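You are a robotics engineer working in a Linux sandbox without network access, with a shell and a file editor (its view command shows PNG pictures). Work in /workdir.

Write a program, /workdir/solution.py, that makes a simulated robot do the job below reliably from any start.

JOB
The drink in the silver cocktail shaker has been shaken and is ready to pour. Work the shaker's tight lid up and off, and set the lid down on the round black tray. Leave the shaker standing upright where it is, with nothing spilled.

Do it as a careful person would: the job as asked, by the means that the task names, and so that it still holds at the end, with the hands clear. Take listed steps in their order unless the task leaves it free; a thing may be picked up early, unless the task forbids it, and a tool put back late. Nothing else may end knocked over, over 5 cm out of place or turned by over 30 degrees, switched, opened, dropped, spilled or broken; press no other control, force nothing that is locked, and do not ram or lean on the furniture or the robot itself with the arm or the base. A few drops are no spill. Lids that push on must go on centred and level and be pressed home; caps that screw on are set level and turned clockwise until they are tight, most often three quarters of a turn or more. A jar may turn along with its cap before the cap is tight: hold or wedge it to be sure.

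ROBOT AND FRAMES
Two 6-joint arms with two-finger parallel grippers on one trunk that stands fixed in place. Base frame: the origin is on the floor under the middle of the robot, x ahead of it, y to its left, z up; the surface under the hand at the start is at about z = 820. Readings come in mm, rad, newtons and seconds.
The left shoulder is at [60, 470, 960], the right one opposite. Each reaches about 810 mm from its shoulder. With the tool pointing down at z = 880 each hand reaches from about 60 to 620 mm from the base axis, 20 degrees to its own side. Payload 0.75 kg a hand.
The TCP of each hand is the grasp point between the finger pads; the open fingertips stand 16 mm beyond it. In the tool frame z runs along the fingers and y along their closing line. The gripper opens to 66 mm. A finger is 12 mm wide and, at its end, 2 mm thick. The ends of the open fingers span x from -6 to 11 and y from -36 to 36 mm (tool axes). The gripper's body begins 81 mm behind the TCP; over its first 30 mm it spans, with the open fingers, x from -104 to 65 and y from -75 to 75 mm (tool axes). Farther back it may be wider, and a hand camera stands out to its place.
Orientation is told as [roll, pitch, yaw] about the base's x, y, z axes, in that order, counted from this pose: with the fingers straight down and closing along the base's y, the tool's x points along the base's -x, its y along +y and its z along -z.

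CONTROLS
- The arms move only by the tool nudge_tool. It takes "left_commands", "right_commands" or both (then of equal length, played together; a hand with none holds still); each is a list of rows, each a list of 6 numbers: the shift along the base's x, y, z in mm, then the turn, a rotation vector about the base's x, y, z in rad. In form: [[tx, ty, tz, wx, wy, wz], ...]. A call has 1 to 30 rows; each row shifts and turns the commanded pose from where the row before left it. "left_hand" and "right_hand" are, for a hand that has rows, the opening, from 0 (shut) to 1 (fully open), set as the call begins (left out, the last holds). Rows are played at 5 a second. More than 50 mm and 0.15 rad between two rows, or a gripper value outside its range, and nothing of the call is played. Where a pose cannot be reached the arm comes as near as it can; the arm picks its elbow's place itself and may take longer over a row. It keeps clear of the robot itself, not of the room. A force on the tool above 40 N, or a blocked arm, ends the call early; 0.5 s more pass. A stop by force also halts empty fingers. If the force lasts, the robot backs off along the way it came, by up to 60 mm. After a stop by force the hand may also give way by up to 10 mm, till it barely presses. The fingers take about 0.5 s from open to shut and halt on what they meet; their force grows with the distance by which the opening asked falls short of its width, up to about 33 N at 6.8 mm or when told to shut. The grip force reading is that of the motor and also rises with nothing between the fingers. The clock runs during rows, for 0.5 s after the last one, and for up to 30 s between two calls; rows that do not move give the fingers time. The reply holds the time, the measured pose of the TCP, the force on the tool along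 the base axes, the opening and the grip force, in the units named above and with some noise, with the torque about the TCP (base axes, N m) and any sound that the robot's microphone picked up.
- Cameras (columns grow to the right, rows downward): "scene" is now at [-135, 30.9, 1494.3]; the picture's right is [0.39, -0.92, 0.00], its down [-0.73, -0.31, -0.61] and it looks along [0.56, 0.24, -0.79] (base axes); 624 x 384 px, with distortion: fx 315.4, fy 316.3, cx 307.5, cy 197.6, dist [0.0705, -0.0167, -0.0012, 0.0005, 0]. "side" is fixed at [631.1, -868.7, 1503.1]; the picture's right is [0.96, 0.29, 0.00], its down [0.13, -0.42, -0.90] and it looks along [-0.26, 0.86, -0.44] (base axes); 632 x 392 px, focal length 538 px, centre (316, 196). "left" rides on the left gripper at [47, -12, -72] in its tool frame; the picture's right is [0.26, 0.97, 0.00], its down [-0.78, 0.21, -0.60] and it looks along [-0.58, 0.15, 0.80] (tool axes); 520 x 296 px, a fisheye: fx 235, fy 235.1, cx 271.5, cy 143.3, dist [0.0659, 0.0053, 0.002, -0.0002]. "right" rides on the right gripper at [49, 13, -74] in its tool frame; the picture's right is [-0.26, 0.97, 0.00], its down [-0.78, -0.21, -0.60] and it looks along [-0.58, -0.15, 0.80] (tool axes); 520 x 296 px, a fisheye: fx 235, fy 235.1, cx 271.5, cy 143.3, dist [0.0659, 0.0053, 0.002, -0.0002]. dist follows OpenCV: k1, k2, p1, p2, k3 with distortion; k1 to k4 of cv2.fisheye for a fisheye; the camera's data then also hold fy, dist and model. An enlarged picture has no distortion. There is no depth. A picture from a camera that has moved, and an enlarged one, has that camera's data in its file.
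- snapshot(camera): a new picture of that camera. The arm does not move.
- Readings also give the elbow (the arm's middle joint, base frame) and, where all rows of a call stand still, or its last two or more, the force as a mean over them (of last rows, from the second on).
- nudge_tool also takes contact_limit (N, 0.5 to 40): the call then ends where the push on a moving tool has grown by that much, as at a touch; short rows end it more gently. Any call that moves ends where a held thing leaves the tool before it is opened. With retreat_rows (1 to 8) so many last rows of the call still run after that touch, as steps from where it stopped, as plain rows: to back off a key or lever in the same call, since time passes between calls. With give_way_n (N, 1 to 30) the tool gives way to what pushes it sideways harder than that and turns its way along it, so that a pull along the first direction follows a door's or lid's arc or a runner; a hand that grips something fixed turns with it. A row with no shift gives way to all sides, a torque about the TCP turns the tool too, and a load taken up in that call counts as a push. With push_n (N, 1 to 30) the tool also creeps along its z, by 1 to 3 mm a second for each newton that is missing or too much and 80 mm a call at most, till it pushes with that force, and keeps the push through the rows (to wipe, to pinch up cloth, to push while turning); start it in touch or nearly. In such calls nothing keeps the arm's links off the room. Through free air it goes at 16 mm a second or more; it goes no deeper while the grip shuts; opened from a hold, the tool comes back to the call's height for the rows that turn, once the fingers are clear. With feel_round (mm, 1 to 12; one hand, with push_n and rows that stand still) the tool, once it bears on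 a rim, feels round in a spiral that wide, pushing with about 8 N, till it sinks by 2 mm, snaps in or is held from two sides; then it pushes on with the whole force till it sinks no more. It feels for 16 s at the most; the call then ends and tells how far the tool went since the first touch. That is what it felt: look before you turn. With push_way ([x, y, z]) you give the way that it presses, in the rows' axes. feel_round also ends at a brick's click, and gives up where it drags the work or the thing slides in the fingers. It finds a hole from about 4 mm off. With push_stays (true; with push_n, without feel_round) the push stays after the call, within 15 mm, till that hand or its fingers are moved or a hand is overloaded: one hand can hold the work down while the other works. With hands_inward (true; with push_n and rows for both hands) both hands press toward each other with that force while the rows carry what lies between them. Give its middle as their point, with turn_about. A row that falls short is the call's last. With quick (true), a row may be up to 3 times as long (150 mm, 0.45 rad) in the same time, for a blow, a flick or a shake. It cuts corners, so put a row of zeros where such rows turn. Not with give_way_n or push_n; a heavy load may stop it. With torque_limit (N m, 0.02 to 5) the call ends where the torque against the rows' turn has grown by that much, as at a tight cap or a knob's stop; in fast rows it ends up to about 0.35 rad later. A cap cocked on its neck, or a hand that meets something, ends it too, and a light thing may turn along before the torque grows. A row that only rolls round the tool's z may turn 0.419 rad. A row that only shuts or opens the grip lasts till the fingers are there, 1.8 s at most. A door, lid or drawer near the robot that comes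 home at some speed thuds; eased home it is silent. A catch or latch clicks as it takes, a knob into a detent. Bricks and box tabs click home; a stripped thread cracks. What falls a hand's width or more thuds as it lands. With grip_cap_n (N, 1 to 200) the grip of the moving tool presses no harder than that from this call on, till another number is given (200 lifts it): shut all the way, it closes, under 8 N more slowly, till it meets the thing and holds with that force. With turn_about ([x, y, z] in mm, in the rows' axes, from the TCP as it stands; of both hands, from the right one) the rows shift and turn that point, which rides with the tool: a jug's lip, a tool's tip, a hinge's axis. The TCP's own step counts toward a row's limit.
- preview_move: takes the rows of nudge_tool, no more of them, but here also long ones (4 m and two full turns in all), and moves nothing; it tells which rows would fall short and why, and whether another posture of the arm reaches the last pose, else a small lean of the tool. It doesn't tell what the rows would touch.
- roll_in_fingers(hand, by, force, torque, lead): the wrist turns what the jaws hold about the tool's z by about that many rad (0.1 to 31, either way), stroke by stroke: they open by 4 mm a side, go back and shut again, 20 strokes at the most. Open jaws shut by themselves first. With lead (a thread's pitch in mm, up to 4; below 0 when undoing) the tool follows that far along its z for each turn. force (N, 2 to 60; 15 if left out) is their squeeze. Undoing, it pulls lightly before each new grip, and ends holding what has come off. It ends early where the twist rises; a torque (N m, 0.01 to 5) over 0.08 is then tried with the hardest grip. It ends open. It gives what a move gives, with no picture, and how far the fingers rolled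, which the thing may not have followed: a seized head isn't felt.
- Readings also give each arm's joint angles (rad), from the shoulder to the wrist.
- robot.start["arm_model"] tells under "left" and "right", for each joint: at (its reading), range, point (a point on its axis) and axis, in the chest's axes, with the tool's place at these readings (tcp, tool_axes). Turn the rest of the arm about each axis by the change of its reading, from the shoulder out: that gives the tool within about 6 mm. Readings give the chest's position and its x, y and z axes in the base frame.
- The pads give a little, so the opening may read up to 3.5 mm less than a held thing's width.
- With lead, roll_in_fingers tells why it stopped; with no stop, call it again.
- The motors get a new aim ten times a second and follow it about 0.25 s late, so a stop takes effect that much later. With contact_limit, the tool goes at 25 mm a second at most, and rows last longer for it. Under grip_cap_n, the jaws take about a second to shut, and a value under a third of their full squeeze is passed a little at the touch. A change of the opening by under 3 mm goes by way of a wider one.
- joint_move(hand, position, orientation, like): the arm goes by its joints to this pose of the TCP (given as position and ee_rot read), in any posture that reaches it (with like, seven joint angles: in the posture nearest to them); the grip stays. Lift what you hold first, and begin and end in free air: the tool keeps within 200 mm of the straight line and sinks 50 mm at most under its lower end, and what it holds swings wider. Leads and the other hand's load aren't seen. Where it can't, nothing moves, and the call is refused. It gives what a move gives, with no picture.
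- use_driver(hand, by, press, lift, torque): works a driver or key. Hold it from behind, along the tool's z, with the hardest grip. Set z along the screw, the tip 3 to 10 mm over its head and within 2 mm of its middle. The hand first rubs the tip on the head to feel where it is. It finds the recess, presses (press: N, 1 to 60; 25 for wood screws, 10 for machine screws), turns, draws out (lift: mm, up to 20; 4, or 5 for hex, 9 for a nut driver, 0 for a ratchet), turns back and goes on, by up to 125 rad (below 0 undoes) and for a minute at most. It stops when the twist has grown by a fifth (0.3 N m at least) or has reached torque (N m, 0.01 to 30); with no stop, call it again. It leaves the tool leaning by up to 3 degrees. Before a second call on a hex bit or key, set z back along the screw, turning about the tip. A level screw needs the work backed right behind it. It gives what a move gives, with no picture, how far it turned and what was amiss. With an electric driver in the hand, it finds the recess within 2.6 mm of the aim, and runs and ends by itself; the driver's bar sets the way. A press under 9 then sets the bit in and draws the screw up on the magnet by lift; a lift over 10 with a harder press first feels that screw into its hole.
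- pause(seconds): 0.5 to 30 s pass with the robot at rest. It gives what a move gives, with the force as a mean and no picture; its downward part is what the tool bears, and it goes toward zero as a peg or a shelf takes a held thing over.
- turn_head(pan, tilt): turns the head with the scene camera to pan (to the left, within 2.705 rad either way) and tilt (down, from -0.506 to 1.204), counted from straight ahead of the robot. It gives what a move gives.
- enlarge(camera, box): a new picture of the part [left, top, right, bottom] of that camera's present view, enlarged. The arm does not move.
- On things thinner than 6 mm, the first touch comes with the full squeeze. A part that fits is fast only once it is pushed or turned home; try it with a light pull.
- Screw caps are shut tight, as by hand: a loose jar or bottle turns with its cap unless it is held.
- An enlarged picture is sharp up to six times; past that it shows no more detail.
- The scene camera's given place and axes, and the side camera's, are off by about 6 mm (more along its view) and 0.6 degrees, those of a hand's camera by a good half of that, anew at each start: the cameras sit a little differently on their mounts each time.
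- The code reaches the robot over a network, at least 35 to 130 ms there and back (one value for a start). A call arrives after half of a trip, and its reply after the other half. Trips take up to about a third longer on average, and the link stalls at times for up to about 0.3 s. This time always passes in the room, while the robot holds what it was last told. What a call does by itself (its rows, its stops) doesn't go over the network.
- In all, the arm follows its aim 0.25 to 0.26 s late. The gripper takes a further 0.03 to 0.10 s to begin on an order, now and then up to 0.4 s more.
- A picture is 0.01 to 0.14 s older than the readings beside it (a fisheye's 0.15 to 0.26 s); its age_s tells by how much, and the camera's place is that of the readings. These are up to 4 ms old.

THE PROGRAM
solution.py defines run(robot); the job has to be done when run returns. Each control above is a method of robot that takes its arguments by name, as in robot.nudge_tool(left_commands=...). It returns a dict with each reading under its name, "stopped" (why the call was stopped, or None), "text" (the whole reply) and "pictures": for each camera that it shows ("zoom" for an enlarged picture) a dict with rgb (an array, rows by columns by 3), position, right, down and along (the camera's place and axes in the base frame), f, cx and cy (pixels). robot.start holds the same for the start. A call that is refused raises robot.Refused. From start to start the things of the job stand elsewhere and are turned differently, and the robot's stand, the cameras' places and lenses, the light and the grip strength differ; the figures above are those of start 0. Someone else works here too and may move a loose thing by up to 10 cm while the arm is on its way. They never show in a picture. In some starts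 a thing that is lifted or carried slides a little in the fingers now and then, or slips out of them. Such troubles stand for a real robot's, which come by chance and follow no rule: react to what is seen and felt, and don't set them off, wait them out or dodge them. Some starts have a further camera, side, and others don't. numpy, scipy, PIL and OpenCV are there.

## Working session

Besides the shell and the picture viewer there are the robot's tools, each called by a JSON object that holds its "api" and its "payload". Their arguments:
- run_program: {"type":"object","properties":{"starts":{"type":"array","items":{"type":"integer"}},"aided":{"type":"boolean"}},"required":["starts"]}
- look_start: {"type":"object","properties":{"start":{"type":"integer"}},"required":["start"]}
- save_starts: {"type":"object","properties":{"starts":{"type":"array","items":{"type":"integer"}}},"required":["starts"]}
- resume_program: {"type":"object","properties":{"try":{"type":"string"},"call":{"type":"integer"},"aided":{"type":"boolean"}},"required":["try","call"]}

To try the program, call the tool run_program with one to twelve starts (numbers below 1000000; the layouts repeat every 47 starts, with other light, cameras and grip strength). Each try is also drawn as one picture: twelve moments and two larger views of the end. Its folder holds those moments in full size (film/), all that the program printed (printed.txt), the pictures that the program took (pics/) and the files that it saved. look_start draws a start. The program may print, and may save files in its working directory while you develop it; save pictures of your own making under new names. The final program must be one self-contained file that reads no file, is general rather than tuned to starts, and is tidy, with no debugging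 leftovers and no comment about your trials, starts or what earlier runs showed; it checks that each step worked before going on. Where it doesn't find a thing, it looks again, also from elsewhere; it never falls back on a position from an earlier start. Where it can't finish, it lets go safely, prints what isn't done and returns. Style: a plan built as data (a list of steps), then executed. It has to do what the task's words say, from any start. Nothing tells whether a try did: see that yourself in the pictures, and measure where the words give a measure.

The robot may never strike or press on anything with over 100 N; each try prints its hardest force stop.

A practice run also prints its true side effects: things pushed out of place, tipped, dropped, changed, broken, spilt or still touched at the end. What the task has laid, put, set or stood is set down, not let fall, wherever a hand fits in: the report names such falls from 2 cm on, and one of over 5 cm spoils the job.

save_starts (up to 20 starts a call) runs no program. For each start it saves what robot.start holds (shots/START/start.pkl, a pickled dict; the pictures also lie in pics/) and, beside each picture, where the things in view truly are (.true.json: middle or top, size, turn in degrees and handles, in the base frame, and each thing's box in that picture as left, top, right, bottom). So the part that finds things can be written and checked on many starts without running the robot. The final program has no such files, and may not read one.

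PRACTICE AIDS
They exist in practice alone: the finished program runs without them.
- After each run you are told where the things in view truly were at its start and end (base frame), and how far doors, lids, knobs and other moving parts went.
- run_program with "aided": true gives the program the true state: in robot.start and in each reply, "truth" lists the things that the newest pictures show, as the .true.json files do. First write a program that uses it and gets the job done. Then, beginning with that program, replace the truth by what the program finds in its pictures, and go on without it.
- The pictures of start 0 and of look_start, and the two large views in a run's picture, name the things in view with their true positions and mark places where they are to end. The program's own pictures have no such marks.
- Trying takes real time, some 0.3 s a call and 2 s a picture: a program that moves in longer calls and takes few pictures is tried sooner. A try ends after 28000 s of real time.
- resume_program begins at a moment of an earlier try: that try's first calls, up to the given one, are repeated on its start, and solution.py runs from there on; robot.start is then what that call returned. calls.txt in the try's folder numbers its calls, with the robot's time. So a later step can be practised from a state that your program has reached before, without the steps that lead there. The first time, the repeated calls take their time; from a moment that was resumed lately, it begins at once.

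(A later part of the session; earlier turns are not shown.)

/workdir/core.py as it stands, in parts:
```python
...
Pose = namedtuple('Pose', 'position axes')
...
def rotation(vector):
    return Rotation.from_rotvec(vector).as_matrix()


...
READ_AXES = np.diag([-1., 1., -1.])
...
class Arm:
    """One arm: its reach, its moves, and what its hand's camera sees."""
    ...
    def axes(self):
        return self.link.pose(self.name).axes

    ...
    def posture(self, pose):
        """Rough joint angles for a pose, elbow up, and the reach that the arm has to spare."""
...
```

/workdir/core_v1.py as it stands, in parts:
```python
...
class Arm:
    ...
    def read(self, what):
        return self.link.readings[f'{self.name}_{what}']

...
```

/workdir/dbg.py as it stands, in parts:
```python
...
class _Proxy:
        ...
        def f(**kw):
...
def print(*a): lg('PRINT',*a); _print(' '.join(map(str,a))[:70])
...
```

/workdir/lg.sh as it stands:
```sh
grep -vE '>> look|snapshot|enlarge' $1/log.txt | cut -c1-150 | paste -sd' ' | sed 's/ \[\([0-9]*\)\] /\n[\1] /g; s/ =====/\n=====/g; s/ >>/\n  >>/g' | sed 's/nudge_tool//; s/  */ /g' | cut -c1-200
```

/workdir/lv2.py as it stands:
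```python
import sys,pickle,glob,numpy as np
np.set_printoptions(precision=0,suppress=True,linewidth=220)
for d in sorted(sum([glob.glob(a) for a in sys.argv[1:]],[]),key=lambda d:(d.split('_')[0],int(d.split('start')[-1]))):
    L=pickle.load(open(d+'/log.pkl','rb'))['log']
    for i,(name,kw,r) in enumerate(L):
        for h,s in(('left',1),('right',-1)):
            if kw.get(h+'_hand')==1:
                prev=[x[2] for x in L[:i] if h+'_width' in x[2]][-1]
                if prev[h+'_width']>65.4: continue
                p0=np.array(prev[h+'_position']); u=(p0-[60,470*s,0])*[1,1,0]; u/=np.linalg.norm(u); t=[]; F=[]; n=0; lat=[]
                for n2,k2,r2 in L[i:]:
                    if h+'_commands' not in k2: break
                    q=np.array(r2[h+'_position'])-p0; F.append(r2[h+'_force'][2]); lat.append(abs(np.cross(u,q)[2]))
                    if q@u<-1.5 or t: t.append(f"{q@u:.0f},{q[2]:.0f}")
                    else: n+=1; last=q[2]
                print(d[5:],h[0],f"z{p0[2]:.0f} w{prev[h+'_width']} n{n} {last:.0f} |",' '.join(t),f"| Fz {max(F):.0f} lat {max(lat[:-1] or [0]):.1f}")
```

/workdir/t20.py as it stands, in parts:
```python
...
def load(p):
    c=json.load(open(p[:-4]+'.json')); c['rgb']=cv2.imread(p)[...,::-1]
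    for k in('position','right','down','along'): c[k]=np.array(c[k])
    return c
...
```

{"api": "run_program", "payload": {"starts": [60,26,9,19,28,65,57,64], "aided": true}}

```text
start 60: the program ran to its end; ended at 174 s after 123 calls; force stops 0; side effects: none; picture: runs/039_start60/film.png
truly, at the start (base frame, mm): cocktail shaker middle [501.0, -122.0, 903.0], turned 97.0 degrees; round tray middle [653.0, 233.0, 832.0], turned -3.0 degrees; shaker lid middle [501.0, -122.0, 1005.0], turned 97.0 degrees
truly, at the end (base frame, mm): cocktail shaker middle [502.0, -120.0, 903.0], turned 96.0 degrees; round tray middle [653.0, 233.0, 832.0], turned -3.0 degrees; sugar glass middle [480.0, 550.0, 855.0], turned -90.0 degrees; teaspoon middle [625.0, 550.0, 827.0], turned -10.0 degrees; bar spoon middle [655.0, -540.0, 824.0], turned -88.0 degrees; ice bucket handle middle [596.0, 821.0, 987.0], turned to 93.0 degrees (shut 93.0, open -93.0); tongs middle [460.0, 765.0, 835.0], turned -87.0 degrees
truly, parts that move: ice bucket handle turns from 93 (shut) to -93 (open) degrees: 93 at the start, 93 to 93 on the way, 93 at the end; right glass cupboard door turns from 0 (shut) to 108 (open) degrees: 0 at the start, 0 to 0 on the way, 0 at the end
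Done: the lid is set down on the tray and the shaker stands open.

start 26: the program ran to its end; ended at 149 s after 108 calls; force stops 0; side effects: none; picture: runs/039_start26/film.png
truly, at the start (base frame, mm): cocktail shaker middle [409.0, -111.0, 903.0], turned -39.0 degrees; round tray middle [552.0, 302.0, 832.0], turned -176.0 degrees; shaker lid middle [409.0, -111.0, 1005.0], turned -39.0 degrees; shot glass middle [635.0, 73.0, 850.0], turned -90.0 degrees
truly, at the end (base frame, mm): cocktail shaker middle [412.0, -111.0, 903.0], turned -37.0 degrees; round tray middle [552.0, 302.0, 832.0], turned -176.0 degrees; sugar glass middle [430.0, 613.0, 855.0], turned -90.0 degrees; shaker lid middle [549.0, 291.0, 852.0], turned -3.0 degrees; bar spoon middle [605.0, -490.0, 824.0], turned -88.0 degrees; teaspoon middle [575.0, 613.0, 827.0], turned -10.0 degrees; muddler middle [665.0, -470.0, 834.0], turned -93.0 degrees; cocktail glass middle [720.0, 613.0, 890.0], turned -90.0 degrees
truly, parts that move: right glass cupboard door turns from 0 (shut) to 108 (open) degrees: 0 at the start, 0 to 0 on the way, 0 at the end
Done: the lid is set down on the tray and the shaker stands open.

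start 9: the program ran to its end; ended at 168 s after 124 calls; force stops 1, the hardest at 40 N; side effects: none; picture: runs/039_start9/film.png
truly, at the start (base frame, mm): cocktail shaker middle [512.0, -126.0, 903.0], turned 106.0 degrees; round tray middle [532.0, 278.0, 832.0], turned 176.0 degrees; shaker lid middle [512.0, -126.0, 1005.0], turned 106.0 degrees; shot glass middle [635.0, 23.0, 850.0], turned -90.0 degrees; shot glass middle [635.0, -57.0, 850.0], turned -90.0 degrees
truly, at the end (base frame, mm): cocktail shaker middle [512.0, -120.0, 903.0], turned 111.0 degrees; round tray middle [532.0, 278.0, 832.0], turned 176.0 degrees; sugar glass middle [430.0, 563.0, 855.0], turned -90.0 degrees; shaker lid middle [522.0, 276.0, 852.0], turned 142.0 degrees; bar spoon middle [605.0, -540.0, 824.0], turned -88.0 degrees; teaspoon middle [575.0, 563.0, 827.0], turned -10.0 degrees; muddler middle [665.0, -520.0, 834.0], turned -93.0 degrees; ice bucket handle middle [546.0, 821.0, 987.0], turned to 93.0 degrees (shut 93.0, open -93.0); cocktail glass middle [720.0, 563.0, 890.0], turned -90.0 degrees; cocktail cherry middle [629.0, -252.0, 833.0], turned 60.0 degrees
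truly, parts that move: ice bucket handle turns from 93 (shut) to -93 (open) degrees: 93 at the start, 93 to 93 on the way, 93 at the end; right glass cupboard door turns from 0 (shut) to 108 (open) degrees: 0 at the start, 0 to 0 on the way, 0 at the end
Done: the lid is set down on the tray and the shaker stands open.

start 19: the program ran to its end; ended at 160 s after 118 calls; force stops 0; side effects: none; picture: runs/039_start19/film.png
truly, at the start (base frame, mm): cocktail shaker middle [502.0, 73.0, 903.0], turned -180.0 degrees; round tray middle [430.0, 351.0, 832.0], turned -179.0 degrees; shaker lid middle [502.0, 73.0, 1005.0], turned -180.0 degrees; shot glass middle [609.0, 110.0, 850.0], turned -90.0 degrees; cocktail cherry middle [579.0, -134.0, 833.0], turned -40.0 degrees; shot glass middle [609.0, 30.0, 850.0], turned -90.0 degrees; cocktail cherry middle [579.0, -202.0, 833.0], turned 60.0 degrees; cocktail cherry middle [611.0, -100.0, 833.0], turned -90.0 degrees; garnish dish middle [595.0, -170.0, 835.0], turned -88.0 degrees; cocktail cherry middle [611.0, -168.0, 833.0], turned 10.0 degrees
truly, at the end (base frame, mm): cocktail shaker middle [509.0, 74.0, 903.0], turned 176.0 degrees; round tray middle [430.0, 351.0, 832.0], turned -179.0 degrees; shaker lid middle [428.0, 334.0, 852.0], turned -163.0 degrees; sugar glass middle [404.0, 650.0, 855.0], turned -90.0 degrees; bar spoon middle [555.0, -490.0, 824.0], turned -88.0 degrees; muddler middle [615.0, -470.0, 834.0], turned -93.0 degrees; teaspoon middle [549.0, 650.0, 827.0], turned -10.0 degrees; cocktail glass middle [694.0, 650.0, 890.0], turned -90.0 degrees; jigger middle [580.0, -735.0, 864.0], turned -90.0 degrees; ice bucket handle middle [496.0,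 871.0, 987.0], turned to 93.0 degrees (shut 93.0, open -93.0)
truly, parts that move: ice bucket handle turns from 93 (shut) to -93 (open) degrees: 93 at the start, 93 to 93 on the way, 93 at the end; right glass cupboard door turns from 0 (shut) to 108 (open) degrees: 0 at the start, 0 to 0 on the way, 0 at the end; left glass cupboard door turns from 0 (shut) to 108 (open) degrees: 0 at the start, 0 to 0 on the way, 0 at the end
Done: the lid is set down on the tray and the shaker stands open.

start 28: the program ran to its end; ended at 156 s after 115 calls; force stops 0; side effects: none; picture: runs/039_start28/film.png
truly, at the start (base frame, mm): cocktail shaker middle [420.0, 189.0, 903.0], turned -9.0 degrees; round tray middle [499.0, 448.0, 832.0], turned 86.0 degrees; shaker lid middle [420.0, 189.0, 1005.0], turned -9.0 degrees; bar spoon middle [555.0, -440.0, 824.0], turned -88.0 degrees
truly, at the end (base frame, mm): cocktail shaker middle [432.0, 192.0, 903.0], turned -17.0 degrees; round tray middle [499.0, 448.0, 832.0], turned 86.0 degrees; shaker lid middle [479.0, 463.0, 852.0], turned 15.0 degrees; bar spoon middle [555.0, -440.0, 824.0], turned -88.0 degrees; sugar glass middle [436.0, 700.0, 855.0], turned -90.0 degrees; muddler middle [615.0, -420.0, 834.0], turned -93.0 degrees; jigger middle [580.0, -685.0, 864.0], turned -90.0 degrees
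Done: the lid is set down on the tray and the shaker stands open.

start 65: the program ran to its end; ended at 162 s after 112 calls; force stops 0; side effects: none; picture: runs/039_start65/film.png
truly, at the start (base frame, mm): cocktail shaker middle [331.0, -48.0, 903.0], turned 120.0 degrees; round tray middle [411.0, 359.0, 832.0], turned 180.0 degrees; shaker lid middle [331.0, -48.0, 1005.0], turned 120.0 degrees; shot glass middle [585.0, 28.0, 850.0], turned -90.0 degrees; shot glass middle [585.0, 108.0, 850.0], turned -90.0 degrees; cocktail cherry middle [579.0, -184.0, 833.0], turned -40.0 degrees; cocktail cherry middle [579.0, -252.0, 833.0], turned 60.0 degrees; garnish dish middle [595.0, -220.0, 835.0], turned -88.0 degrees; cocktail cherry middle [611.0, -218.0, 833.0], turned 10.0 degrees; cocktail cherry middle [611.0, -150.0, 833.0], turned -90.0 degrees
truly, at the end (base frame, mm): cocktail shaker middle [337.0, -46.0, 903.0], turned 112.0 degrees; round tray middle [411.0, 359.0, 832.0], turned 180.0 degrees; shaker lid middle [407.0, 381.0, 852.0], turned 155.0 degrees; sugar glass middle [380.0, 648.0, 855.0], turned -90.0 degrees; bar spoon middle [555.0, -540.0, 824.0], turned -88.0 degrees; muddler middle [615.0, -520.0, 834.0], turned -93.0 degrees; ice bucket handle middle [496.0, 821.0, 987.0], turned to 93.0 degrees (shut 93.0, open -93.0); teaspoon middle [525.0, 648.0, 827.0], turned -10.0 degrees; cocktail glass middle [670.0, 648.0, 890.0], turned -90.0 degrees; cocktail cherry middle [611.0, -286.0, 833.0], turned 110.0 degrees; cocktail cherry middle [579.0, -252.0, 833.0], turned 60.0 degrees
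truly, parts that move: ice bucket handle turns from 93 (shut) to -93 (open) degrees: 93 at the start, 93 to 93 on the way, 93 at the end; right glass cupboard door turns from 0 (shut) to 108 (open) degrees: 0 at the start, 0 to 0 on the way, 0 at the end; left glass cupboard door turns from 0 (shut) to 108 (open) degrees: 0 at the start, 0 to 0 on the way, 0 at the end
Done: the lid is set down on the tray and the shaker stands open.

start 57: the program ran to its end; ended at 156 s after 111 calls; force stops 0; side effects: none; picture: runs/039_start57/film.png
truly, at the start (base frame, mm): cocktail shaker middle [430.0, -6.0, 903.0], turned 110.0 degrees; round tray middle [505.0, 295.0, 832.0], turned 174.0 degrees; shaker lid middle [430.0, -6.0, 1005.0], turned 110.0 degrees; cocktail cherry middle [629.0, -134.0, 833.0], turned -40.0 degrees; cocktail cherry middle [629.0, -202.0, 833.0], turned 60.0 degrees; garnish dish middle [645.0, -170.0, 835.0], turned -88.0 degrees; shot glass middle [635.0, -31.0, 850.0], turned -90.0 degrees; cocktail cherry middle [661.0, -168.0, 833.0], turned 10.0 degrees; cocktail cherry middle [661.0, -100.0, 833.0], turned -90.0 degrees; cocktail cherry middle [661.0, -236.0, 833.0], turned 110.0 degrees; shot glass middle [635.0, 49.0, 850.0], turned -90.0 degrees
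truly, at the end (base frame, mm): cocktail shaker middle [440.0, -6.0, 903.0], turned 103.0 degrees; round tray middle [505.0, 295.0, 832.0], turned 174.0 degrees; sugar glass middle [430.0, 589.0, 855.0], turned -90.0 degrees; shaker lid middle [465.0, 295.0, 852.0], turned 132.0 degrees; bar spoon middle [605.0, -490.0, 824.0], turned -88.0 degrees; teaspoon middle [575.0, 589.0, 827.0], turned -10.0 degrees; muddler middle [665.0, -470.0, 834.0], turned -93.0 degrees; cocktail glass middle [720.0, 589.0, 890.0], turned -90.0 degrees
truly, parts that move: right glass cupboard door turns from 0 (shut) to 108 (open) degrees: 0 at the start, 0 to 0 on the way, 0 at the end; left glass cupboard door turns from 0 (shut) to 108 (open) degrees: 0 at the start, 0 to 0 on the way, 0 at the end
Done: the lid is set down on the tray and the shaker stands open.

start 64: the program ran to its end; ended at 153 s after 114 calls; force stops 0; side effects: none; picture: runs/039_start64/film.png
truly, at the start (base frame, mm): cocktail shaker middle [473.0, 106.0, 903.0], turned -125.0 degrees; round tray middle [469.0, 474.0, 832.0], turned 175.0 degrees; shaker lid middle [473.0, 106.0, 1005.0], turned -125.0 degrees; cocktail cherry middle [629.0, -84.0, 833.0], turned -40.0 degrees; shot glass middle [635.0, 207.0, 850.0], turned -90.0 degrees; cocktail cherry middle [629.0, -152.0, 833.0], turned 60.0 degrees; shot glass middle [635.0, 127.0, 850.0], turned -90.0 degrees
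truly, at the end (base frame, mm): cocktail shaker middle [472.0, 108.0, 903.0], turned -125.0 degrees; round tray middle [469.0, 474.0, 832.0], turned 175.0 degrees; shaker lid middle [443.0, 480.0, 852.0], turned -79.0 degrees; bar spoon middle [605.0, -440.0, 824.0], turned -88.0 degrees; sugar glass middle [430.0, 747.0, 855.0], turned -90.0 degrees; muddler middle [665.0, -420.0, 834.0], turned -93.0 degrees; jigger middle [630.0, -685.0, 864.0], turned -90.0 degrees
truly, parts that move: right glass cupboard door turns from 0 (shut) to 108 (open) degrees: 0 at the start, 0 to 0 on the way, 0 at the end; left glass cupboard door turns from 0 (shut) to 108 (open) degrees: 0 at the start, 0 to 0 on the way, 0 at the end
Done: the lid is set down on the tray and the shaker stands open.
```

```bash
cd /workdir; python summ.py 'runs/039_*' | grep -v fits; python lv2.py 'runs/039_*'
```

```text
039_start9 S[ 512 -126] [2.4 3.2]t0 [3.8 3.4]t1 [3.6 4.8]t0 dyaw5 lid-tray[-10.  -2.  20.]t0 pop[10] heard[]
        # stopped in row 3 (left hand): the force on the tool passed its limit at 40 N (the readings are from after the stop); the commanded pose is now t
        # left hand out of reach, approached as far as the arm can: row 3 (row 3: the arm is stretched; short by 5.0 mm and 0.0 rad)
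        # left hand out of reach, approached as far as the arm can: row 1 (row 1: the arm is stretched; short by 7.0 mm and 0.0 rad)
039_start19 S[502  73] [ 3.8 -4.7]t0 [ 5.2 -4.8]t0 [ 5.2 -4.8]t0 dyaw-4 lid-tray[ -2. -17.  20.]t0 pop[7] heard[]
039_start26 S[ 409 -111] [0.7 0.7]t0 [2.1 0.7]t0 [ 2.1 -2.2]t0 dyaw2 lid-tray[ -3. -11.  20.]t0 pop[5] heard[]
039_start28 S[420 189] [ 6.5 -7.8]t0 [ 7.5 -9.6]t0 [ 8.4 -9.1]t0 dyaw-8 lid-tray[-20.  15.  20.]t0 pop[6] heard[]
039_start57 S[430  -6] [ 5.6 -7. ]t0 [ 6.2 -7.8]t0 [ 6.2 -7.8]t0 dyaw-7 lid-tray[-40.   0.  20.]t0 pop[6] heard[]
039_start60 S[ 501 -122] [ 0.8 -0.6]t0 [2.8 0.3]t0 [2. 1.]t0 dyaw-1 lid-tray[ 6. -2. 20.]t0 pop[10] heard[]
039_start64 S[473 106] [0.2 1.4]t0 [1.6 1.2]t0 [1. 2.]t0 dyaw0 lid-tray[-26.   6.  20.]t0 pop[6] heard[]
039_start65 S[331 -48] [ 2.7 -4.2]t0 [ 4.1 -4.5]t0 [ 4.9 -4. ]t0 dyaw-8 lid-tray[-4. 22. 20.]t0 pop[6] heard[]
039_start9 l z868 w32.0 n16 -1 | -4,-1 -9,2 -14,4 -18,6 -22,10 -27,11 -30,16 -37,16 -93,43 | Fz 28 lat 1.6
039_start9 r z854 w63.1 n5 3 | -2,4 -7,1 -12,3 -18,4 -22,4 -27,4 -32,5 -37,6 -42,6 -97,52 | Fz -3 lat 2.0
039_start19 l z871 w32.5 n5 5 | -3,7 -9,9 -13,12 -17,15 -21,19 -24,23 -28,26 -87,75 | Fz 2 lat 1.3
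039_start19 r z847 w63.1 n14 5 | -3,6 -9,1 -13,1 -18,3 -23,4 -28,3 -33,4 -38,6 -43,5 -101,51 | Fz 4 lat 0.9
039_start26 l z878 w31.9 n8 4 | -3,7 -8,10 -12,13 -17,16 -20,19 -24,23 -27,27 -86,81 | Fz 2 lat 1.8
039_start26 r z842 w63.5 n8 4 | -2,2 -7,1 -13,1 -17,3 -23,2 -27,3 -33,5 -38,5 -43,6 -100,52 | Fz 2 lat 0.9
039_start28 l z871 w31.8 n5 2 | -2,8 -10,7 -11,13 -14,17 -19,20 -23,23 -27,27 -85,80 | Fz 0 lat 1.8
039_start28 r z846 w63.5 n9 -0 | -5,-6 -10,-8 -15,-1 -19,1 -24,2 -29,2 -34,3 -39,3 -97,51 | Fz 6 lat 2.6
039_start57 l z876 w32.4 n5 2 | -4,4 -7,9 -12,11 -17,13 -18,20 -24,22 -28,25 -30,30 -89,82 | Fz -2 lat 2.3
039_start57 r z849 w62.6 n9 2 | -3,1 -7,3 -13,1 -18,2 -23,3 -28,3 -33,3 -37,7 -42,3 -100,46 | Fz 7 lat 1.7
039_start60 l z875 w32.0 n12 2 | -2,9 -10,7 -13,12 -18,13 -22,17 -27,20 -30,23 -34,26 -91,69 | Fz 5 lat 2.2
039_start60 r z843 w63.6 n9 3 | -3,2 -9,1 -13,3 -18,3 -23,3 -28,4 -33,4 -37,4 -42,6 -100,50 | Fz 4 lat 1.7
039_start64 l z876 w31.9 n4 3 | -2,8 -8,8 -11,13 -16,15 -19,20 -22,24 -27,26 -28,32 -86,87 | Fz -1 lat 2.4
039_start64 r z850 w62.8 n13 1 | -3,2 -8,-0 -14,-0 -18,2 -23,1 -28,2 -33,3 -38,2 -43,4 -101,48 | Fz 5 lat 1.0
039_start65 l z875 w31.8 n4 4 | -3,8 -10,8 -14,12 -17,15 -20,19 -23,22 -28,25 -31,30 -90,82 | Fz -4 lat 2.3
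039_start65 r z838 w62.8 n7 4 | -3,3 -8,1 -13,1 -18,4 -23,4 -28,4 -32,5 -37,8 -95,56 | Fz 4 lat 1.3
```

```bash
cd /workdir; sh lg.sh runs/039_start9 | sed -n '/work_lid_off/,/release_shaker/p' | cut -c1-175; grep -h "# " runs/039_start9/log.txt
```

```text
===== work_lid_off
[40] t=63.8 r c[ -3.8 -5. -17.1] p[ 494.2 -110.4 855.4] F[-0.3 -0.6 9.9] w63.7 g32.6 q[ 0. -29. -6.] T shaker[513.0, -121.0, 903.0] y109.0 t0 er lid[513.0, -120.0, 1005.0] y10
[41] t=65.0 l c[-0.8 0.9 6. ] p[ 527.1 -106.9 1007.5] F[-14.4 17.2 0.8] w31.6 g32.9 q[ 1. 26. 2.] r c[-0.5 -0.4 -2. ] p[ 494.2 -110.4 855.2] F[-3.2 -3.7 10.9] w63.7 g32.9 q[ 1
[42] t=66.2 l c[-0.8 0.9 6. ] p[ 527.3 -106.4 1007.4] F[-3. 1.7 0.6] w31.6 g32.4 q[ 1. 26. 2.] r c[-0.5 -0.4 -2. ] p[ 494.5 -110.7 855.2] F[-2.8 -3.2 12.4] w63.7 g32.4 q[ 1. -
[43] t=67.4 l c[-0.8 0.9 6. ] p[ 527.5 -105.5 1007.3] F[-1.2 0.5 -0.8] w31.6 g31.9 q[ 0. 27. 3.] r c[-0.5 -0.4 -2. ] p[ 494.6 -110.8 855.1] F[-3.8 -2.3 11.2] w63.6 g32.3 q[ -0
[44] t=68.6 l c[-0.8 0.9 6. ] p[ 527. -104.8 1007.7] F[-5.4 7.1 -3.8] w31.6 g32.5 q[ 0. 28. 3.] r c[-0.5 -0.4 -2. ] p[ 494.5 -110.6 855. ] F[ 0.7 0.4 13.1] w63.7 g31.9 q[ -1. 
[45] t=69.8 l c[-0.8 0.9 6. ] p[ 526.6 -104.3 1007.6] F[ 5.1 -7.9 -2.6] w31.6 g31.8 q[ 0. 28. 3.] r c[-0.5 -0.4 -2. ] p[ 494.4 -110.7 854.7] F[ 1.2 -0.3 12.8] w63.6 g31.5 q[ 0
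[46] t=71.0 l c[-0.8 0.9 6. ] p[ 525.8 -103.6 1008. ] F[ 9.1 -10.6 -2.8] w31.6 g32.2 q[ 0. 29. 3.] r c[-0.5 -0.4 -2. ] p[ 494.3 -110.6 854.4] F[-1.6 0.4 15.9] w63.3 g31.2 q[ 0
[47] t=72.1 STOP=stopped in row 3 (left hand): the force on the tool passed its limit at 40 N (the readings are from after the stop); the c l c[-0.8 0.9 6. ] p[ 525.6 -102.4 1
[48] t=73.2 l c[-0.8 0.9 6. ] p[ 525.2 -102.1 1008.1] F[-4.6 6.2 -0.5] w32.0 g31.9 q[ 0. 28. 3.] r c[ -3.6 -2.9 -12. ] p[ 494. -110.2 854.6] F[0. 1.7 5.6] w63.3 g31.1 q[ -0. -
[49] t=74.5 HEARD pop l c[-0.8 0.9 6. ] p[ 523.1 -100.1 1020.6] F[-16.8 20.3 -7.3] w32.0 g31.6 q[-0. 35. 3.] r c[-0.5 -0.4 -2. ] p[ 493.6 -110.3 853.9] F[3.3 3.3 4.9] w63.2 g3
[50] t=75.6 l c[ 4.9 -6.1 32.3] p[ 527.8 -105.6 1047.3] F[-8.7 10.8 -1.7] w31.9 g32.3 q[-0. 48. 4.] T shaker[512.0, -120.0, 903.0] y111.0 t0 er lid[518.0, -122.0, 1074.0] y114
[51] t=77.2 r c[ 5.3 4.7 19.2] p[ 493.5 -110.4 854.1] F[-0.4 -0.2 -4.4] w63.2 g31.0 q[ 0. -28. -5.] T shaker[512.0, -120.0, 903.0] y111.0 t0 er lid[514.0, -119.0, 1028.0] y114
 >> fit 0.165 [ 531.4 -111.5 1000.7] d [ 2.6 -1.6 -3.8] tilt [13.2 -8.6]
===== clear_shaker
[53] t=79.3 l c[ 0. 0. 64.3] p[ 528.8 -106.6 1025.4] F[ 0.4 0. -6.3] w31.9 g31.7 q[-0. 48. 4.] T shaker[512.0, -120.0, 903.0] y111.0 t0 er lid[512.0, -115.0, 1020.0] y114.0 t1
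[54] t=80.9 l c[ 0.9 98.8 0. ] p[ 524.5 -7.1 1052.2] F[-7.6 8. -6.1] w32.0 g31.8 q[-0. 26. 1.] T shaker[512.0, -120.0, 903.0] y111.0 t0 er lid[493.0, 1.0, 979.0] y117.0 t2
===== carry_lid
[55] t=84.3 l c[ 0.3 289.9 -96.9] p[524.5 283. 959.1] F[13.2 -5.5 -5.4] w31.9 g31.9 q[ -2. -29. -0.] T shaker[512.0, -120.0, 903.0] y111.0 t0 er lid[521.0, 267.0, 946.0] y138.
 >> fit 0.212 [534.8 279.9 922. ] d [ 0.3 0.1 -10.8] tilt [-4.6 1.4] T shaker[512.0, -120.0, 903.0] y111.0 t0 er lid[522.0, 274.0, 942.0] y140.0 t15
 >> search 20 [ 0. 0. 100.] [([535, 280], 0.35), ([655, 555], 0.12), ([490, 245], 0.11)]
===== set_lid_down
[58] t=88.3 l c[ 0. 0. -32.2] p[526.5 284.5 942.9] F[ 1.4 -2.8 6.7] w31.9 g32.2 q[ -1. -35. -1.] T shaker[512.0, -120.0, 903.0] y111.0 t0 er lid[525.0, 274.0, 926.0] y139.0 t1
[59] t=89.5 l c[ 0. 0. -5.] p[526.4 284.8 939. ] F[ 1.2 -2.5 7. ] w31.9 g32.2 q[ -1. -36. -1.] T shaker[512.0, -120.0, 903.0] y111.0 t0 er lid[524.0, 274.0, 922.0] y139.0 t17
[60] t=90.7 l c[ 0. 0. -5.] p[526.4 285.3 933.2] F[ 2. -2.4 6.4] w31.9 g31.4 q[ -1. -37. -1.] T shaker[512.0, -120.0, 903.0] y111.0 t0 er lid[524.0, 274.0, 916.0] y139.0 t17
[61] t=91.9 l c[ 0. 0. -5.] p[526.3 285.4 928.5] F[ 2.9 -2.5 7.1] w31.9 g31.9 q[ -1. -38. -1.] T shaker[512.0, -120.0, 903.0] y111.0 t0 er lid[524.0, 274.0, 911.0] y139.0 t17
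[62] t=93.1 l c[ 0. 0. -5.] p[526.6 285.6 922.9] F[ 3.4 -1.1 6.8] w31.9 g31.6 q[ -1. -39. -1.] T shaker[512.0, -120.0, 903.0] y111.0 t0 er lid[524.0, 274.0, 906.0] y139.0 t17
[63] t=94.3 l c[ 0. 0. -5.] p[526.1 286. 918.5] F[ 3.3 -1. 7.1] w31.9 g31.4 q[ -1. -40. -1.] T shaker[512.0, -120.0, 903.0] y111.0 t0 er lid[524.0, 275.0, 901.0] y139.0 t17
[64] t=95.5 l c[ 0. 0. -5.] p[526.3 286.1 911.7] F[-0.7 -0.3 6.6] w31.9 g31.8 q[ -1. -41. -1.] T shaker[512.0, -120.0, 903.0] y111.0 t0 er lid[524.0, 275.0, 894.0] y139.0 t16
[65] t=96.7 l c[ 0. 0. -5.] p[526.1 285.9 906.6] F[-1.5 -0.7 6.3] w31.9 g31.6 q[ -1. -42. -1.] T shaker[512.0, -120.0, 903.0] y111.0 t0 er lid[524.0, 275.0, 889.0] y139.0 t16
[66] t=97.8 l c[ 0. 0. -5.] p[526.3 286.4 903.2] F[2.3 0.2 6.6] w31.9 g31.9 q[ -1. -43. -1.] T shaker[512.0, -120.0, 903.0] y111.0 t0 er lid[524.0, 275.0, 886.0] y139.0 t17
[67] t=99.0 l c[ 0. 0. -5.] p[525.9 286.4 897.6] F[ 1.8 -0.9 5.8] w31.9 g31.6 q[ -1. -44. -1.] T shaker[512.0, -120.0, 903.0] y111.0 t0 er lid[524.0, 275.0, 880.0] y139.0 t17
[68] t=100.2 l c[ 0. 0. -5.] p[525.7 286.5 893.1] F[ 0.9 -0.7 6.2] w31.9 g31.9 q[ -1. -45. -1.] T shaker[512.0, -120.0, 903.0] y111.0 t0 er lid[524.0, 275.0, 876.0] y139.0 t17
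[69] t=101.4 l c[ 0. 0. -5.] p[525.1 286.2 887.2] F[-3.5 -0.6 7. ] w31.9 g31.6 q[ -1. -46. -1.] T shaker[512.0, -120.0, 903.0] y111.0 t0 er lid[523.0, 275.0, 870.0] y139.0 t16
[70] t=102.6 l c[ 0. 0. -5.] p[524.8 286.4 881.3] F[-5.6 2.6 7.3] w31.9 g32.6 q[ -1. -47. -1.] T shaker[512.0, -120.0, 903.0] y111.0 t0 er lid[522.0, 275.0, 864.0] y139.0 t16
[71] t=103.8 l c[ 0. 0. -5.] p[525.8 286.2 880.8] F[-7.7 3.4 10.1] w31.9 g32.0 q[ -1. -48. -1.] T shaker[512.0, -120.0, 903.0] y111.0 t0 er lid[523.0, 275.0, 863.0] y139.0 t16
[72] t=105.0 l c[ 0. 0. -5.] p[527.3 285.8 880. ] F[-5.2 1.9 12. ] w31.9 g31.8 q[ -1. -49. -1.] T shaker[512.0, -120.0, 903.0] y111.0 t0 er lid[524.0, 274.0, 863.0] y140.0 t14
[73] t=106.1 l c[ 0. 0. -5.] p[529.3 285.5 878.5] F[-3.5 1.6 12.4] w31.9 g32.0 q[ -1. -50. -1.] T shaker[512.0, -120.0, 903.0] y111.0 t0 er lid[525.0, 274.0, 861.0] y140.0 t12
[74] t=107.9 l c[ 1.1 2.6 -28.1] p[533.3 287.4 867.8] F[-12.3 4.9 27.9] w32.0 g31.9 q[ -1. -62. -1.] T shaker[512.0, -120.0, 903.0] y111.0 t0 er lid[521.0, 277.0, 852.0] y142.
[75] t=109.7 l c[0. 0. 0.] p[533.5 287.7 864.4] F[-11.2 5.9 26.5] w66.0 g0.0 q[ -0. -62. -1.] T shaker[511.0, -120.0, 903.0] y111.0 t0 er lid[521.0, 277.0, 852.0] y142.0 t0
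[76] t=110.7 l c[ 0.5 -0.2 2.9] p[533.4 287.6 864.5] F[-11.3 4.9 27.5] w66.0 g0.0 q[ -1. -62. -1.]
[77] t=111.7 l c[ 0.5 -0.2 2.9] p[533.3 287.3 864.9] F[-5.1 3.1 24.9] w66.0 g0.1 q[ -1. -62. -1.] T shaker[512.0, -120.0, 903.0] y111.0 t0 er lid[522.0, 276.0, 852.0] y142.0 t
[78] t=112.6 l c[ 0.5 -0.2 2.9] p[533.2 287.3 864.7] F[-4.2 1.7 16.2] w66.0 g0.1 q[ -1. -62. -1.]
[79] t=113.6 l c[ 0.5 -0.2 2.9] p[533.2 287.5 864.5] F[-2.6 1.9 15.5] w66.0 g0.0 q[ -1. -62. -1.]
[80] t=114.6 l c[ 0.5 -0.2 2.9] p[533.4 287.8 864.3] F[-0.1 1.8 9.5] w66.0 g0.0 q[ -0. -62. -1.]
[81] t=115.6 l c[ 0.5 -0.2 2.9] p[533.3 287.7 864.2] F[0.9 0.2 5.6] w66.0 g0.0 q[ -0. -61. -1.]
[82] t=116.6 l c[ 0.5 -0.2 2.9] p[533.2 287.2 864.2] F[ 3. -0.4 8.1] w66.0 g0.1 q[ -1. -61. -1.]
[83] t=117.5 l c[ 0.5 -0.2 2.9] p[533.1 287. 864. ] F[ 5.7 -1.5 -0.4] w66.0 g0.1 q[ -1. -61. -1.]
[84] t=118.5 l c[ 0.5 -0.2 2.9] p[533.2 287.1 864. ] F[ 5.6 -0.7 1.4] w66.0 g0.1 q[ -0. -61. -1.]
[85] t=119.5 l c[ 0.5 -0.2 2.9] p[533.1 287.1 863.9] F[ 7.4 -1.8 -4.8] w66.0 g0.1 q[ -0. -61. -1.]
[86] t=120.5 l c[ 0.5 -0.2 2.9] p[532.8 286.6 863.7] F[ 6.9 -2.1 -3.7] w66.0 g0.0 q[ -1. -61. -1.]
[87] t=121.5 l c[ 0.5 -0.2 2.9] p[532.5 286.2 863.3] F[ 7.4 -3.4 -9.8] w66.0 g0.1 q[ -1. -61. -1.]
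[88] t=122.5 l c[ 0.5 -0.2 2.9] p[532.3 286.1 862.9] F[ 7.7 -3.9 -12.9] w66.0 g0.1 q[ -1. -61. -1.]
[89] t=123.5 l c[ 0.5 -0.2 2.9] p[532.2 286.1 862.9] F[ 6.4 -3.9 -10.1] w66.0 g0.2 q[ -1. -61. -1.]
[90] t=124.5 l c[ 0.5 -0.2 2.9] p[532.8 285.9 866.9] F[ 5.2 -2.1 -9.8] w66.0 g0.0 q[ -1. -61. -1.]
[91] t=125.6 l c[-4.3 3.8 0.5] p[529.1 288.6 867.1] F[ 9.8 -4.1 -9.8] w66.0 g0.0 q[ -1. -62. -1.]
[92] t=126.8 l c[-3.9 2.4 2.2] p[525.4 290.7 870.2] F[ 9. -4.7 -11. ] w66.0 g0.1 q[ -1. -62. -1.]
[93] t=128.0 l c[-4.4 2. 1.5] p[520.6 292.7 871.3] F[ 8.7 -4.6 -11.4] w66.0 g0.2 q[ -1. -63. -1.]
[94] t=129.2 l c[-3.8 1.7 2.9] p[516.6 294.5 873.6] F[ 8.9 -3.8 -11.4] w66.0 g0.0 q[ -1. -63. -1.]
[95] t=130.4 l c[-3.8 1.5 2.9] p[512.9 296.2 878.2] F[ 8.3 -4.8 -10.9] w66.0 g0.0 q[ -1. -63. -1.]
[96] t=131.5 l c[-4.8 1.7 1.1] p[508.4 298.1 878.9] F[ 9.4 -4.2 -12.2] w66.0 g0.0 q[ -1. -63. -1.]
[97] t=132.7 l c[-4.1 1.3 2.6] p[506.1 299.3 884.2] F[ 9.8 -3.8 -9. ] w66.0 g0.1 q[ -1. -64. -1.]
[98] t=133.9 l c[-5.7 1.6 -0.4] p[499.6 301.6 883.4] F[ 8. -2.1 -11.8] w66.0 g0.1 q[ -1. -64. -1.]
[99] t=135.3 l c[-53.5 21.4 23.4] p[447.6 322.9 910.4] F[ 9. -3.7 -12.4] w66.0 g0.1 q[ -1. -66. -1.]
===== release_shaker
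    # stopped in row 3 (left hand): the force on the tool passed its limit at 40 N (the readings are from after the stop); the commanded pose is now the measured one
    # left hand out of reach, approached as far as the arm can: row 3 (row 3: the arm is stretched; short by 5.0 mm and 0.0 rad)
    # left hand out of reach, approached as far as the arm can: row 1 (row 1: the arm is stretched; short by 7.0 mm and 0.0 rad)
```

```bash
cd /workdir; cat > t25.py <<'EOF'
import sys,pickle
from core import *
np.set_printoptions(precision=1,suppress=True,linewidth=220)
class Lk: aims={}; pose=lambda s,n:None
arm=Arm(Lk(),'left',0)
L=pickle.load(open(sys.argv[1]+'/log.pkl','rb'))['log']; a,b=map(int,sys.argv[2:4]); aim=None
for i,(name,kw,r) in enumerate(L,1):
    if 'left_position' not in r: continue
    now=Pose(np.array(r['left_position']),Rotation.from_euler('xyz',r['left_ee_rot']).as_matrix()@READ_AXES)
    if name=='joint_move' and kw['hand']=='left': aim=Pose(np.array(kw['position']),Rotation.from_euler('xyz',kw['orientation']).as_matrix()@READ_AXES)
    elif 'left_commands' in kw:
        for row in kw['left_commands']: aim=Pose(aim.position+row[:3],rotation(row[3:])@aim.axes)
    if r['stopped']: aim=now
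    if a<=i<=b: print(i,'L' if 'left_commands' in kw else '-',now.position,'aim',aim.position-now.position,'pitch',np.degrees(np.arcsin([-now.axes[2,2],-aim.axes[2,2]])),'spare',round(arm.posture(now)[1]),round(arm.posture(aim)[1]),np.degrees(r['left_joint angles'])[[1,3,5]],[l[-60:] for l in r['text'].split('\n') if 'reach' in l or 'stopped' in l])
EOF
python t25.py runs/039_start9 36 60; echo; python t25.py runs/034_start9 46 59; echo;  python t25.py runs/038_start56 44 56; grep -l "out of reach" runs/0[23]*/log.txt | tr '\n' ' '
```

```text
37 L [ 528.  -105.8 1007.3] aim [ 2.6  0.1 13.2] pitch [27.6 26. ] spare 24 23 [48.9 43.5 25.2] []
38 L [ 528.  -106.2 1007.9] aim [ 2.6  0.5 12.6] pitch [27.6 26. ] spare 24 23 [49.  43.2 25.4] []
40 - [ 527.8 -106.7 1007.7] aim [ 2.8  1.  12.8] pitch [27.6 26. ] spare 23 23 [49.1 43.  25.5] []
41 L [ 527.1 -106.9 1007.5] aim [ 2.7  2.1 19. ] pitch [28. 26.] spare 23 23 [49.2 42.6 26.2] []
42 L [ 527.3 -106.4 1007.4] aim [ 1.8  2.6 25.1] pitch [28.1 26. ] spare 23 22 [49.2 42.6 26.4] []
43 L [ 527.5 -105.5 1007.3] aim [ 0.8  2.6 31.2] pitch [28.4 26. ] spare 23 22 [49.2 42.5 26.7] []
44 L [ 527.  -104.8 1007.7] aim [ 0.6  2.8 36.8] pitch [29. 26.] spare 22 21 [49.2 41.9 27.9] []
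45 L [ 526.6 -104.3 1007.6] aim [ 0.2  3.3 42.9] pitch [29.3 26. ] spare 22 20 [49.1 41.9 28.3] []
46 L [ 525.8 -103.6 1008. ] aim [ 0.3  3.5 48.5] pitch [29.9 26. ] spare 21 20 [49.1 41.6 29.2] []
47 L [ 525.6 -102.4 1008.1] aim [0. 0. 0.] pitch [29.2 29.2] spare 24 24 [48.3 43.5 27.4] [' after the stop); the commanded pose is now the measured one']
48 L [ 525.2 -102.1 1008.1] aim [-0.4  0.6  6. ] pitch [29.4 29.2] spare 24 24 [48.3 43.3 27.8] []
49 L [ 523.1 -100.1 1020.6] aim [ 1.  -0.4 -0.5] pitch [32. 32.] spare 17 16 [49.  38.3 34.7] []
50 L [ 527.8 -105.6 1047.3] aim [ 1.2 -1.   5.1] pitch [32.4 32. ] spare 1 -1 [56.8 17.8 47.8] ['3 (row 3: the arm is stretched; short by 5.0 mm and 0.0 rad)']
51 - [ 530.  -108.3 1028.7] aim [-1.   1.7 23.7] pitch [33.4 32. ] spare 1 -1 [59.  16.5 47.8] []
53 L [ 528.8 -106.6 1025.4] aim [ 0.2 -0.  91.3] pitch [34.2 32. ] spare 1 -25 [58.4 17.9 48.1] ['1 (row 1: the arm is stretched; short by 7.0 mm and 0.0 rad)']
54 L [ 524.5   -7.1 1052.2] aim [ 5.4 -0.7 64.5] pitch [32.4 32.1] spare 70 41 [29.4 66.9 26.1] []
55 L [524.5 283.  959.1] aim [ 5.7 -0.9 60.8] pitch [18.7 17.9] spare 288 267 [  9.8 127.9 -29. ] []
58 L [526.5 284.5 942.9] aim [ 3.7 -2.4 44.7] pitch [16.8 17.9] spare 293 278 [ 13.3 128.9 -35.4] []
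59 L [526.4 284.8 939. ] aim [ 3.8 -2.7 43.6] pitch [16.7 17.9] spare 294 279 [ 14.  129.1 -36.3] []
60 L [526.4 285.3 933.2] aim [ 3.8 -3.2 44.4] pitch [16.8 17.9] spare 294 280 [ 15.  129.3 -37.4] []

46 L [ 527.8 -102.9 1006.6] aim [-0.8  1.6 42.5] pitch [29.4 26.2] spare 22 20 [49.1 42.2 28.1] []
47 L [ 527.1 -102.2 1006.9] aim [-0.8  1.8 48.2] pitch [29.9 26.2] spare 22 19 [49.1 41.9 29.1] []
48 L [ 527.4 -101.6 1006.9] aim [0. 0. 0.] pitch [28.2 28.2] spare 26 26 [48.  45.  25.3] [' after the stop); the commanded pose is now the measured one']
49 L [ 527.  -101.3 1006.9] aim [-0.4  0.6  6. ] pitch [28.5 28.2] spare 26 26 [48.  44.7 25.8] []
50 L [ 523.5  -99.1 1008.3] aim [ 2.4 -0.6 10.6] pitch [32.2 31.1] spare 20 19 [48.9 40.6 32.8] []
51 L [ 524.2  -99.5 1013.7] aim [ 0.9  0.7 11.2] pitch [32.  31.1] spare 19 18 [49.  39.5 33.5] []
52 L [ 525.1 -100.4 1011. ] aim [-0.7  2.5 19.9] pitch [30.  28.2] spare 23 25 [48.1 42.9 29. ] []
53 L [ 524.7  -99.5 1011.3] aim [-1.1  2.5 25.6] pitch [30.2 28.2] spare 24 24 [48.  43.  29.4] []
54 L [ 522.5  -97.4 1021.7] aim [ 0.3  1.4 21.2] pitch [32.6 31.1] spare 18 16 [48.4 38.7 35.5] []
55 L [ 527.5 -103.2 1058.2] aim [ 3.5 -0.  14.6] pitch [31.8 31.1] spare 1 -4 [56.2 17.1 48.5] ['3 (row 3: the arm is stretched; short by 9.0 mm and 0.0 rad)']
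56 - [ 529.3 -104.9 1044.1] aim [ 1.7  1.7 28.7] pitch [32.6 31.1] spare 1 -4 [57.2 17.6 47.9] []
58 L [ 531.5  144.3 1048.3] aim [ 3.2 -1.7 24.5] pitch [33.5 31.2] spare 154 146 [11.6 94.5 17.5] []
59 L [ 533.3  143.6 1056. ] aim [ 1.4 -1.  16.8] pitch [32.2 31.2] spare 153 146 [11.2 94.2 16.8] []

44 - [ 528.1 -108.  1007.2] aim [4.8 3.5 9.1] pitch [27.1 26.3] spare 24 23 [49.3 43.1 24.7] []
45 L [ 528.2 -107.9 1007. ] aim [ 3.9  4.3 15.3] pitch [27.2 26.3] spare 23 23 [49.3 43.  24.9] []
46 L [ 527.9 -107.2 1007.1] aim [ 3.5  4.5 21.2] pitch [27.6 26.3] spare 23 22 [49.4 42.6 25.7] []
47 L [ 527.6 -106.6 1007.5] aim [ 3.   4.8 26.8] pitch [28.3 26.3] spare 22 22 [49.5 42.  26.9] []
48 L [ 527.4 -106.2 1007.5] aim [ 2.5  5.4 32.8] pitch [28.4 26.3] spare 22 21 [49.4 42.1 27. ] []
49 L [ 526.7 -105.4 1007.6] aim [ 2.4  5.5 38.7] pitch [29.  26.3] spare 22 21 [49.3 41.9 27.9] []
50 L [ 525.9 -104.2 1007.9] aim [ 2.5  5.2 44.4] pitch [29.5 26.3] spare 22 20 [49.1 41.8 28.7] []
51 L [ 525.8 -102.8 1010.6] aim [ 1.8  4.8 47.7] pitch [27.3 23.4] spare 28 26 [47.5 45.6 24.2] []
52 L [ 525.7 -102.3 1012.2] aim [ 1.2  5.2 52.1] pitch [27.5 23.4] spare 27 25 [47.3 45.5 24.7] []
53 L [ 526.9  -98.9 1027. ] aim [-0.8  2.7 43.3] pitch [29.7 26.3] spare 20 17 [47.9 40.5 31.4] []
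54 L [ 529.9 -106.7 1065.7] aim [-2.6  1.4 29.9] pitch [29.  26.3] spare 2 1 [54.7 20.2 44. ] []
55 - [ 530.5 -107.7 1060.8] aim [-3.2  2.4 34.8] pitch [29.  26.3] spare 3 1 [55.  20.5 43.5] []
runs/025_start4/log.txt runs/030_start31/log.txt runs/034_start9/log.txt runs/039_start9/log.txt 
```

```bash
cd /workdir; cat > t26.py <<'EOF'
import sys,pickle,glob,re
from core import *
np.set_printoptions(precision=0,suppress=True,linewidth=220)
for d in sorted(sum([glob.glob(a) for a in sys.argv[1:]],[])):
    try: P=pickle.load(open(d+'/log.pkl','rb'))
    except: continue
    L=P['log']; txt=open(d+'/log.txt').read()
    n=0; secs=[]
    for l in txt.split('\n'):
        if l.startswith('===== ') and 'SETBACK' not in l: secs.append((l[6:],n))
        m=re.match(r'\[(\d+)\]',l)
        if m: n=int(m.group(1))
    def T(upto):
        o=None
        for _,_,r in L[:upto]:
            for t in r.get('truth',[]) or []:
                if t['name']=='shaker lid': o=t
        return o
    def pitch(upto):
        r=[x[2] for x in L[:upto] if 'left_ee_rot' in x[2]][-1]
        return np.degrees(np.arcsin(-(Rotation.from_euler('xyz',r['left_ee_rot']).as_matrix()@READ_AXES)[2,2]))
    names=[s[0] for s in secs]
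    for i in range(len(secs)-4):
        if names[i:i+4]==['work_lid_off','clear_shaker','carry_lid','set_lid_down']:
            a,b,c,e=[secs[i+k][1] for k in (0,1,3,4)]
            fits=[f for f in P['fits'] if a-6<=f['n']<=c and f['shape'][3]==25]
            op=[k for k in range(c,e) if L[k][1].get('left_hand')==1]
            print(d[5:],f"pitch {pitch(a):.0f} {pitch(b):.0f} {pitch(c):.0f} true tilt {T(a)['tilt']} {T(b)['tilt']} {T(c)['tilt']}",'at opening',(T(op[0])['tilt'],T(op[0])['centre'][2]-852) if op else '', 'est',[int(np.degrees(np.arccos(f['place'][1][2,2]))) for f in fits])
EOF
python t26.py 'runs/03[2-9]_*' 'runs/02[4-8]_*'
```

```text
024_start0 pitch 40 42 43 true tilt 0 1 2 at opening (0, 0.0) est [1, 2, 1, 2, 1]
024_start1 pitch 40 42 38 true tilt 0 3 6 at opening (0, 1.0) est [4, 5, 5, 2]
024_start17 pitch 40 42 40 true tilt 0 3 6 at opening (0, 0.0) est [0, 0, 2, 3, 1]
024_start18 pitch 40 42 33 true tilt 0 1 11 at opening (0, 0.0) est [1, 2, 5, 9, 3]
024_start2 pitch 40 42 46 true tilt 1 3 5 at opening (3, 3.0) est [4, 4, 4, 6, 1]
024_start26 pitch 40 40 36 true tilt 0 2 6 at opening (0, 1.0) est [2, 3, 3, 2, 2]
024_start3 pitch 35 33 35 true tilt 0 7 5 at opening (3, 3.0) est [1, 2, 4, 2]
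024_start4 pitch 50 51 33 true tilt 12 13 8 at opening (0, 0.0) est [17, 17, 16, 17, 2]
025_start5 pitch 35 37 38 true tilt 14 14 8 at opening (5, 5.0) est [7, 7, 7, 4]
032_start172 pitch 38 40 39 true tilt 0 5 6 at opening (0, 1.0) est [2, 2, 1, 2]
032_start31 pitch 38 40 37 true tilt 0 3 5 at opening (1, 1.0) est [2, 2, 0, 2, 2]
032_start8 pitch 42 44 43 true tilt 0 1 4 at opening (1, 1.0) est [2, 2, 1, 3]
033_start0 pitch 37 40 36 true tilt 0 2 6 at opening (6, 93.0) est [2, 1, 2, 5, 1]
033_start5 pitch 38 37 38 true tilt 0 4 4 at opening (4, 75.0) est [6, 8, 8, 5]
038_start56 pitch 27 29 15 true tilt 0 0 15 at opening (11, 8.0) est [6, 7, 8, 11, 5]
038_start59 pitch 38 38 34 true tilt 0 3 7 at opening (5, 4.0) est [3, 3, 4, 3, 3]
038_start60 pitch 25 23 25 true tilt 0 7 6 at opening (2, 2.0) est [2, 0, 1, 3, 2]
038_start70 pitch 22 21 17 true tilt 0 5 8 at opening (1, 1.0) est [1, 5, 3, 1]
038_start73 pitch 40 40 35 true tilt 0 5 10 at opening (8, 7.0) est [2, 6, 5, 1]
038_start75 pitch 42 44 42 true tilt 0 1 3 at opening (0, 0.0) est [4, 3, 3, 3, 5]
038_start78 pitch 38 40 36 true tilt 0 1 5 at opening (0, 1.0) est [2, 2, 1, 3, 2]
039_start19 pitch 38 40 35 true tilt 0 2 8 at opening (0, 0.0) est [2, 2, 3, 5, 5]
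039_start26 pitch 40 40 36 true tilt 0 3 7 at opening (5, 4.0) est [3, 3, 2, 2]
039_start28 pitch 43 44 37 true tilt 0 2 9 at opening (1, 1.0) est [4, 5, 6, 4]
039_start57 pitch 40 42 36 true tilt 0 4 10 at opening (0, 1.0) est [0, 1, 3, 4, 2]
039_start60 pitch 25 25 24 true tilt 0 5 9 at opening (0, 0.0) est [0, 1, 2, 4]
039_start64 pitch 40 42 39 true tilt 0 1 5 at opening (1, 1.0) est [0, 5, 3, 3, 2]
039_start65 pitch 40 42 37 true tilt 0 2 7 at opening (0, 0.0) est [1, 1, 5, 5, 8]
039_start9 pitch 28 33 19 true tilt 1 0 15 at opening (0, 0.0) est [5, 5, 7, 15, 4]
```

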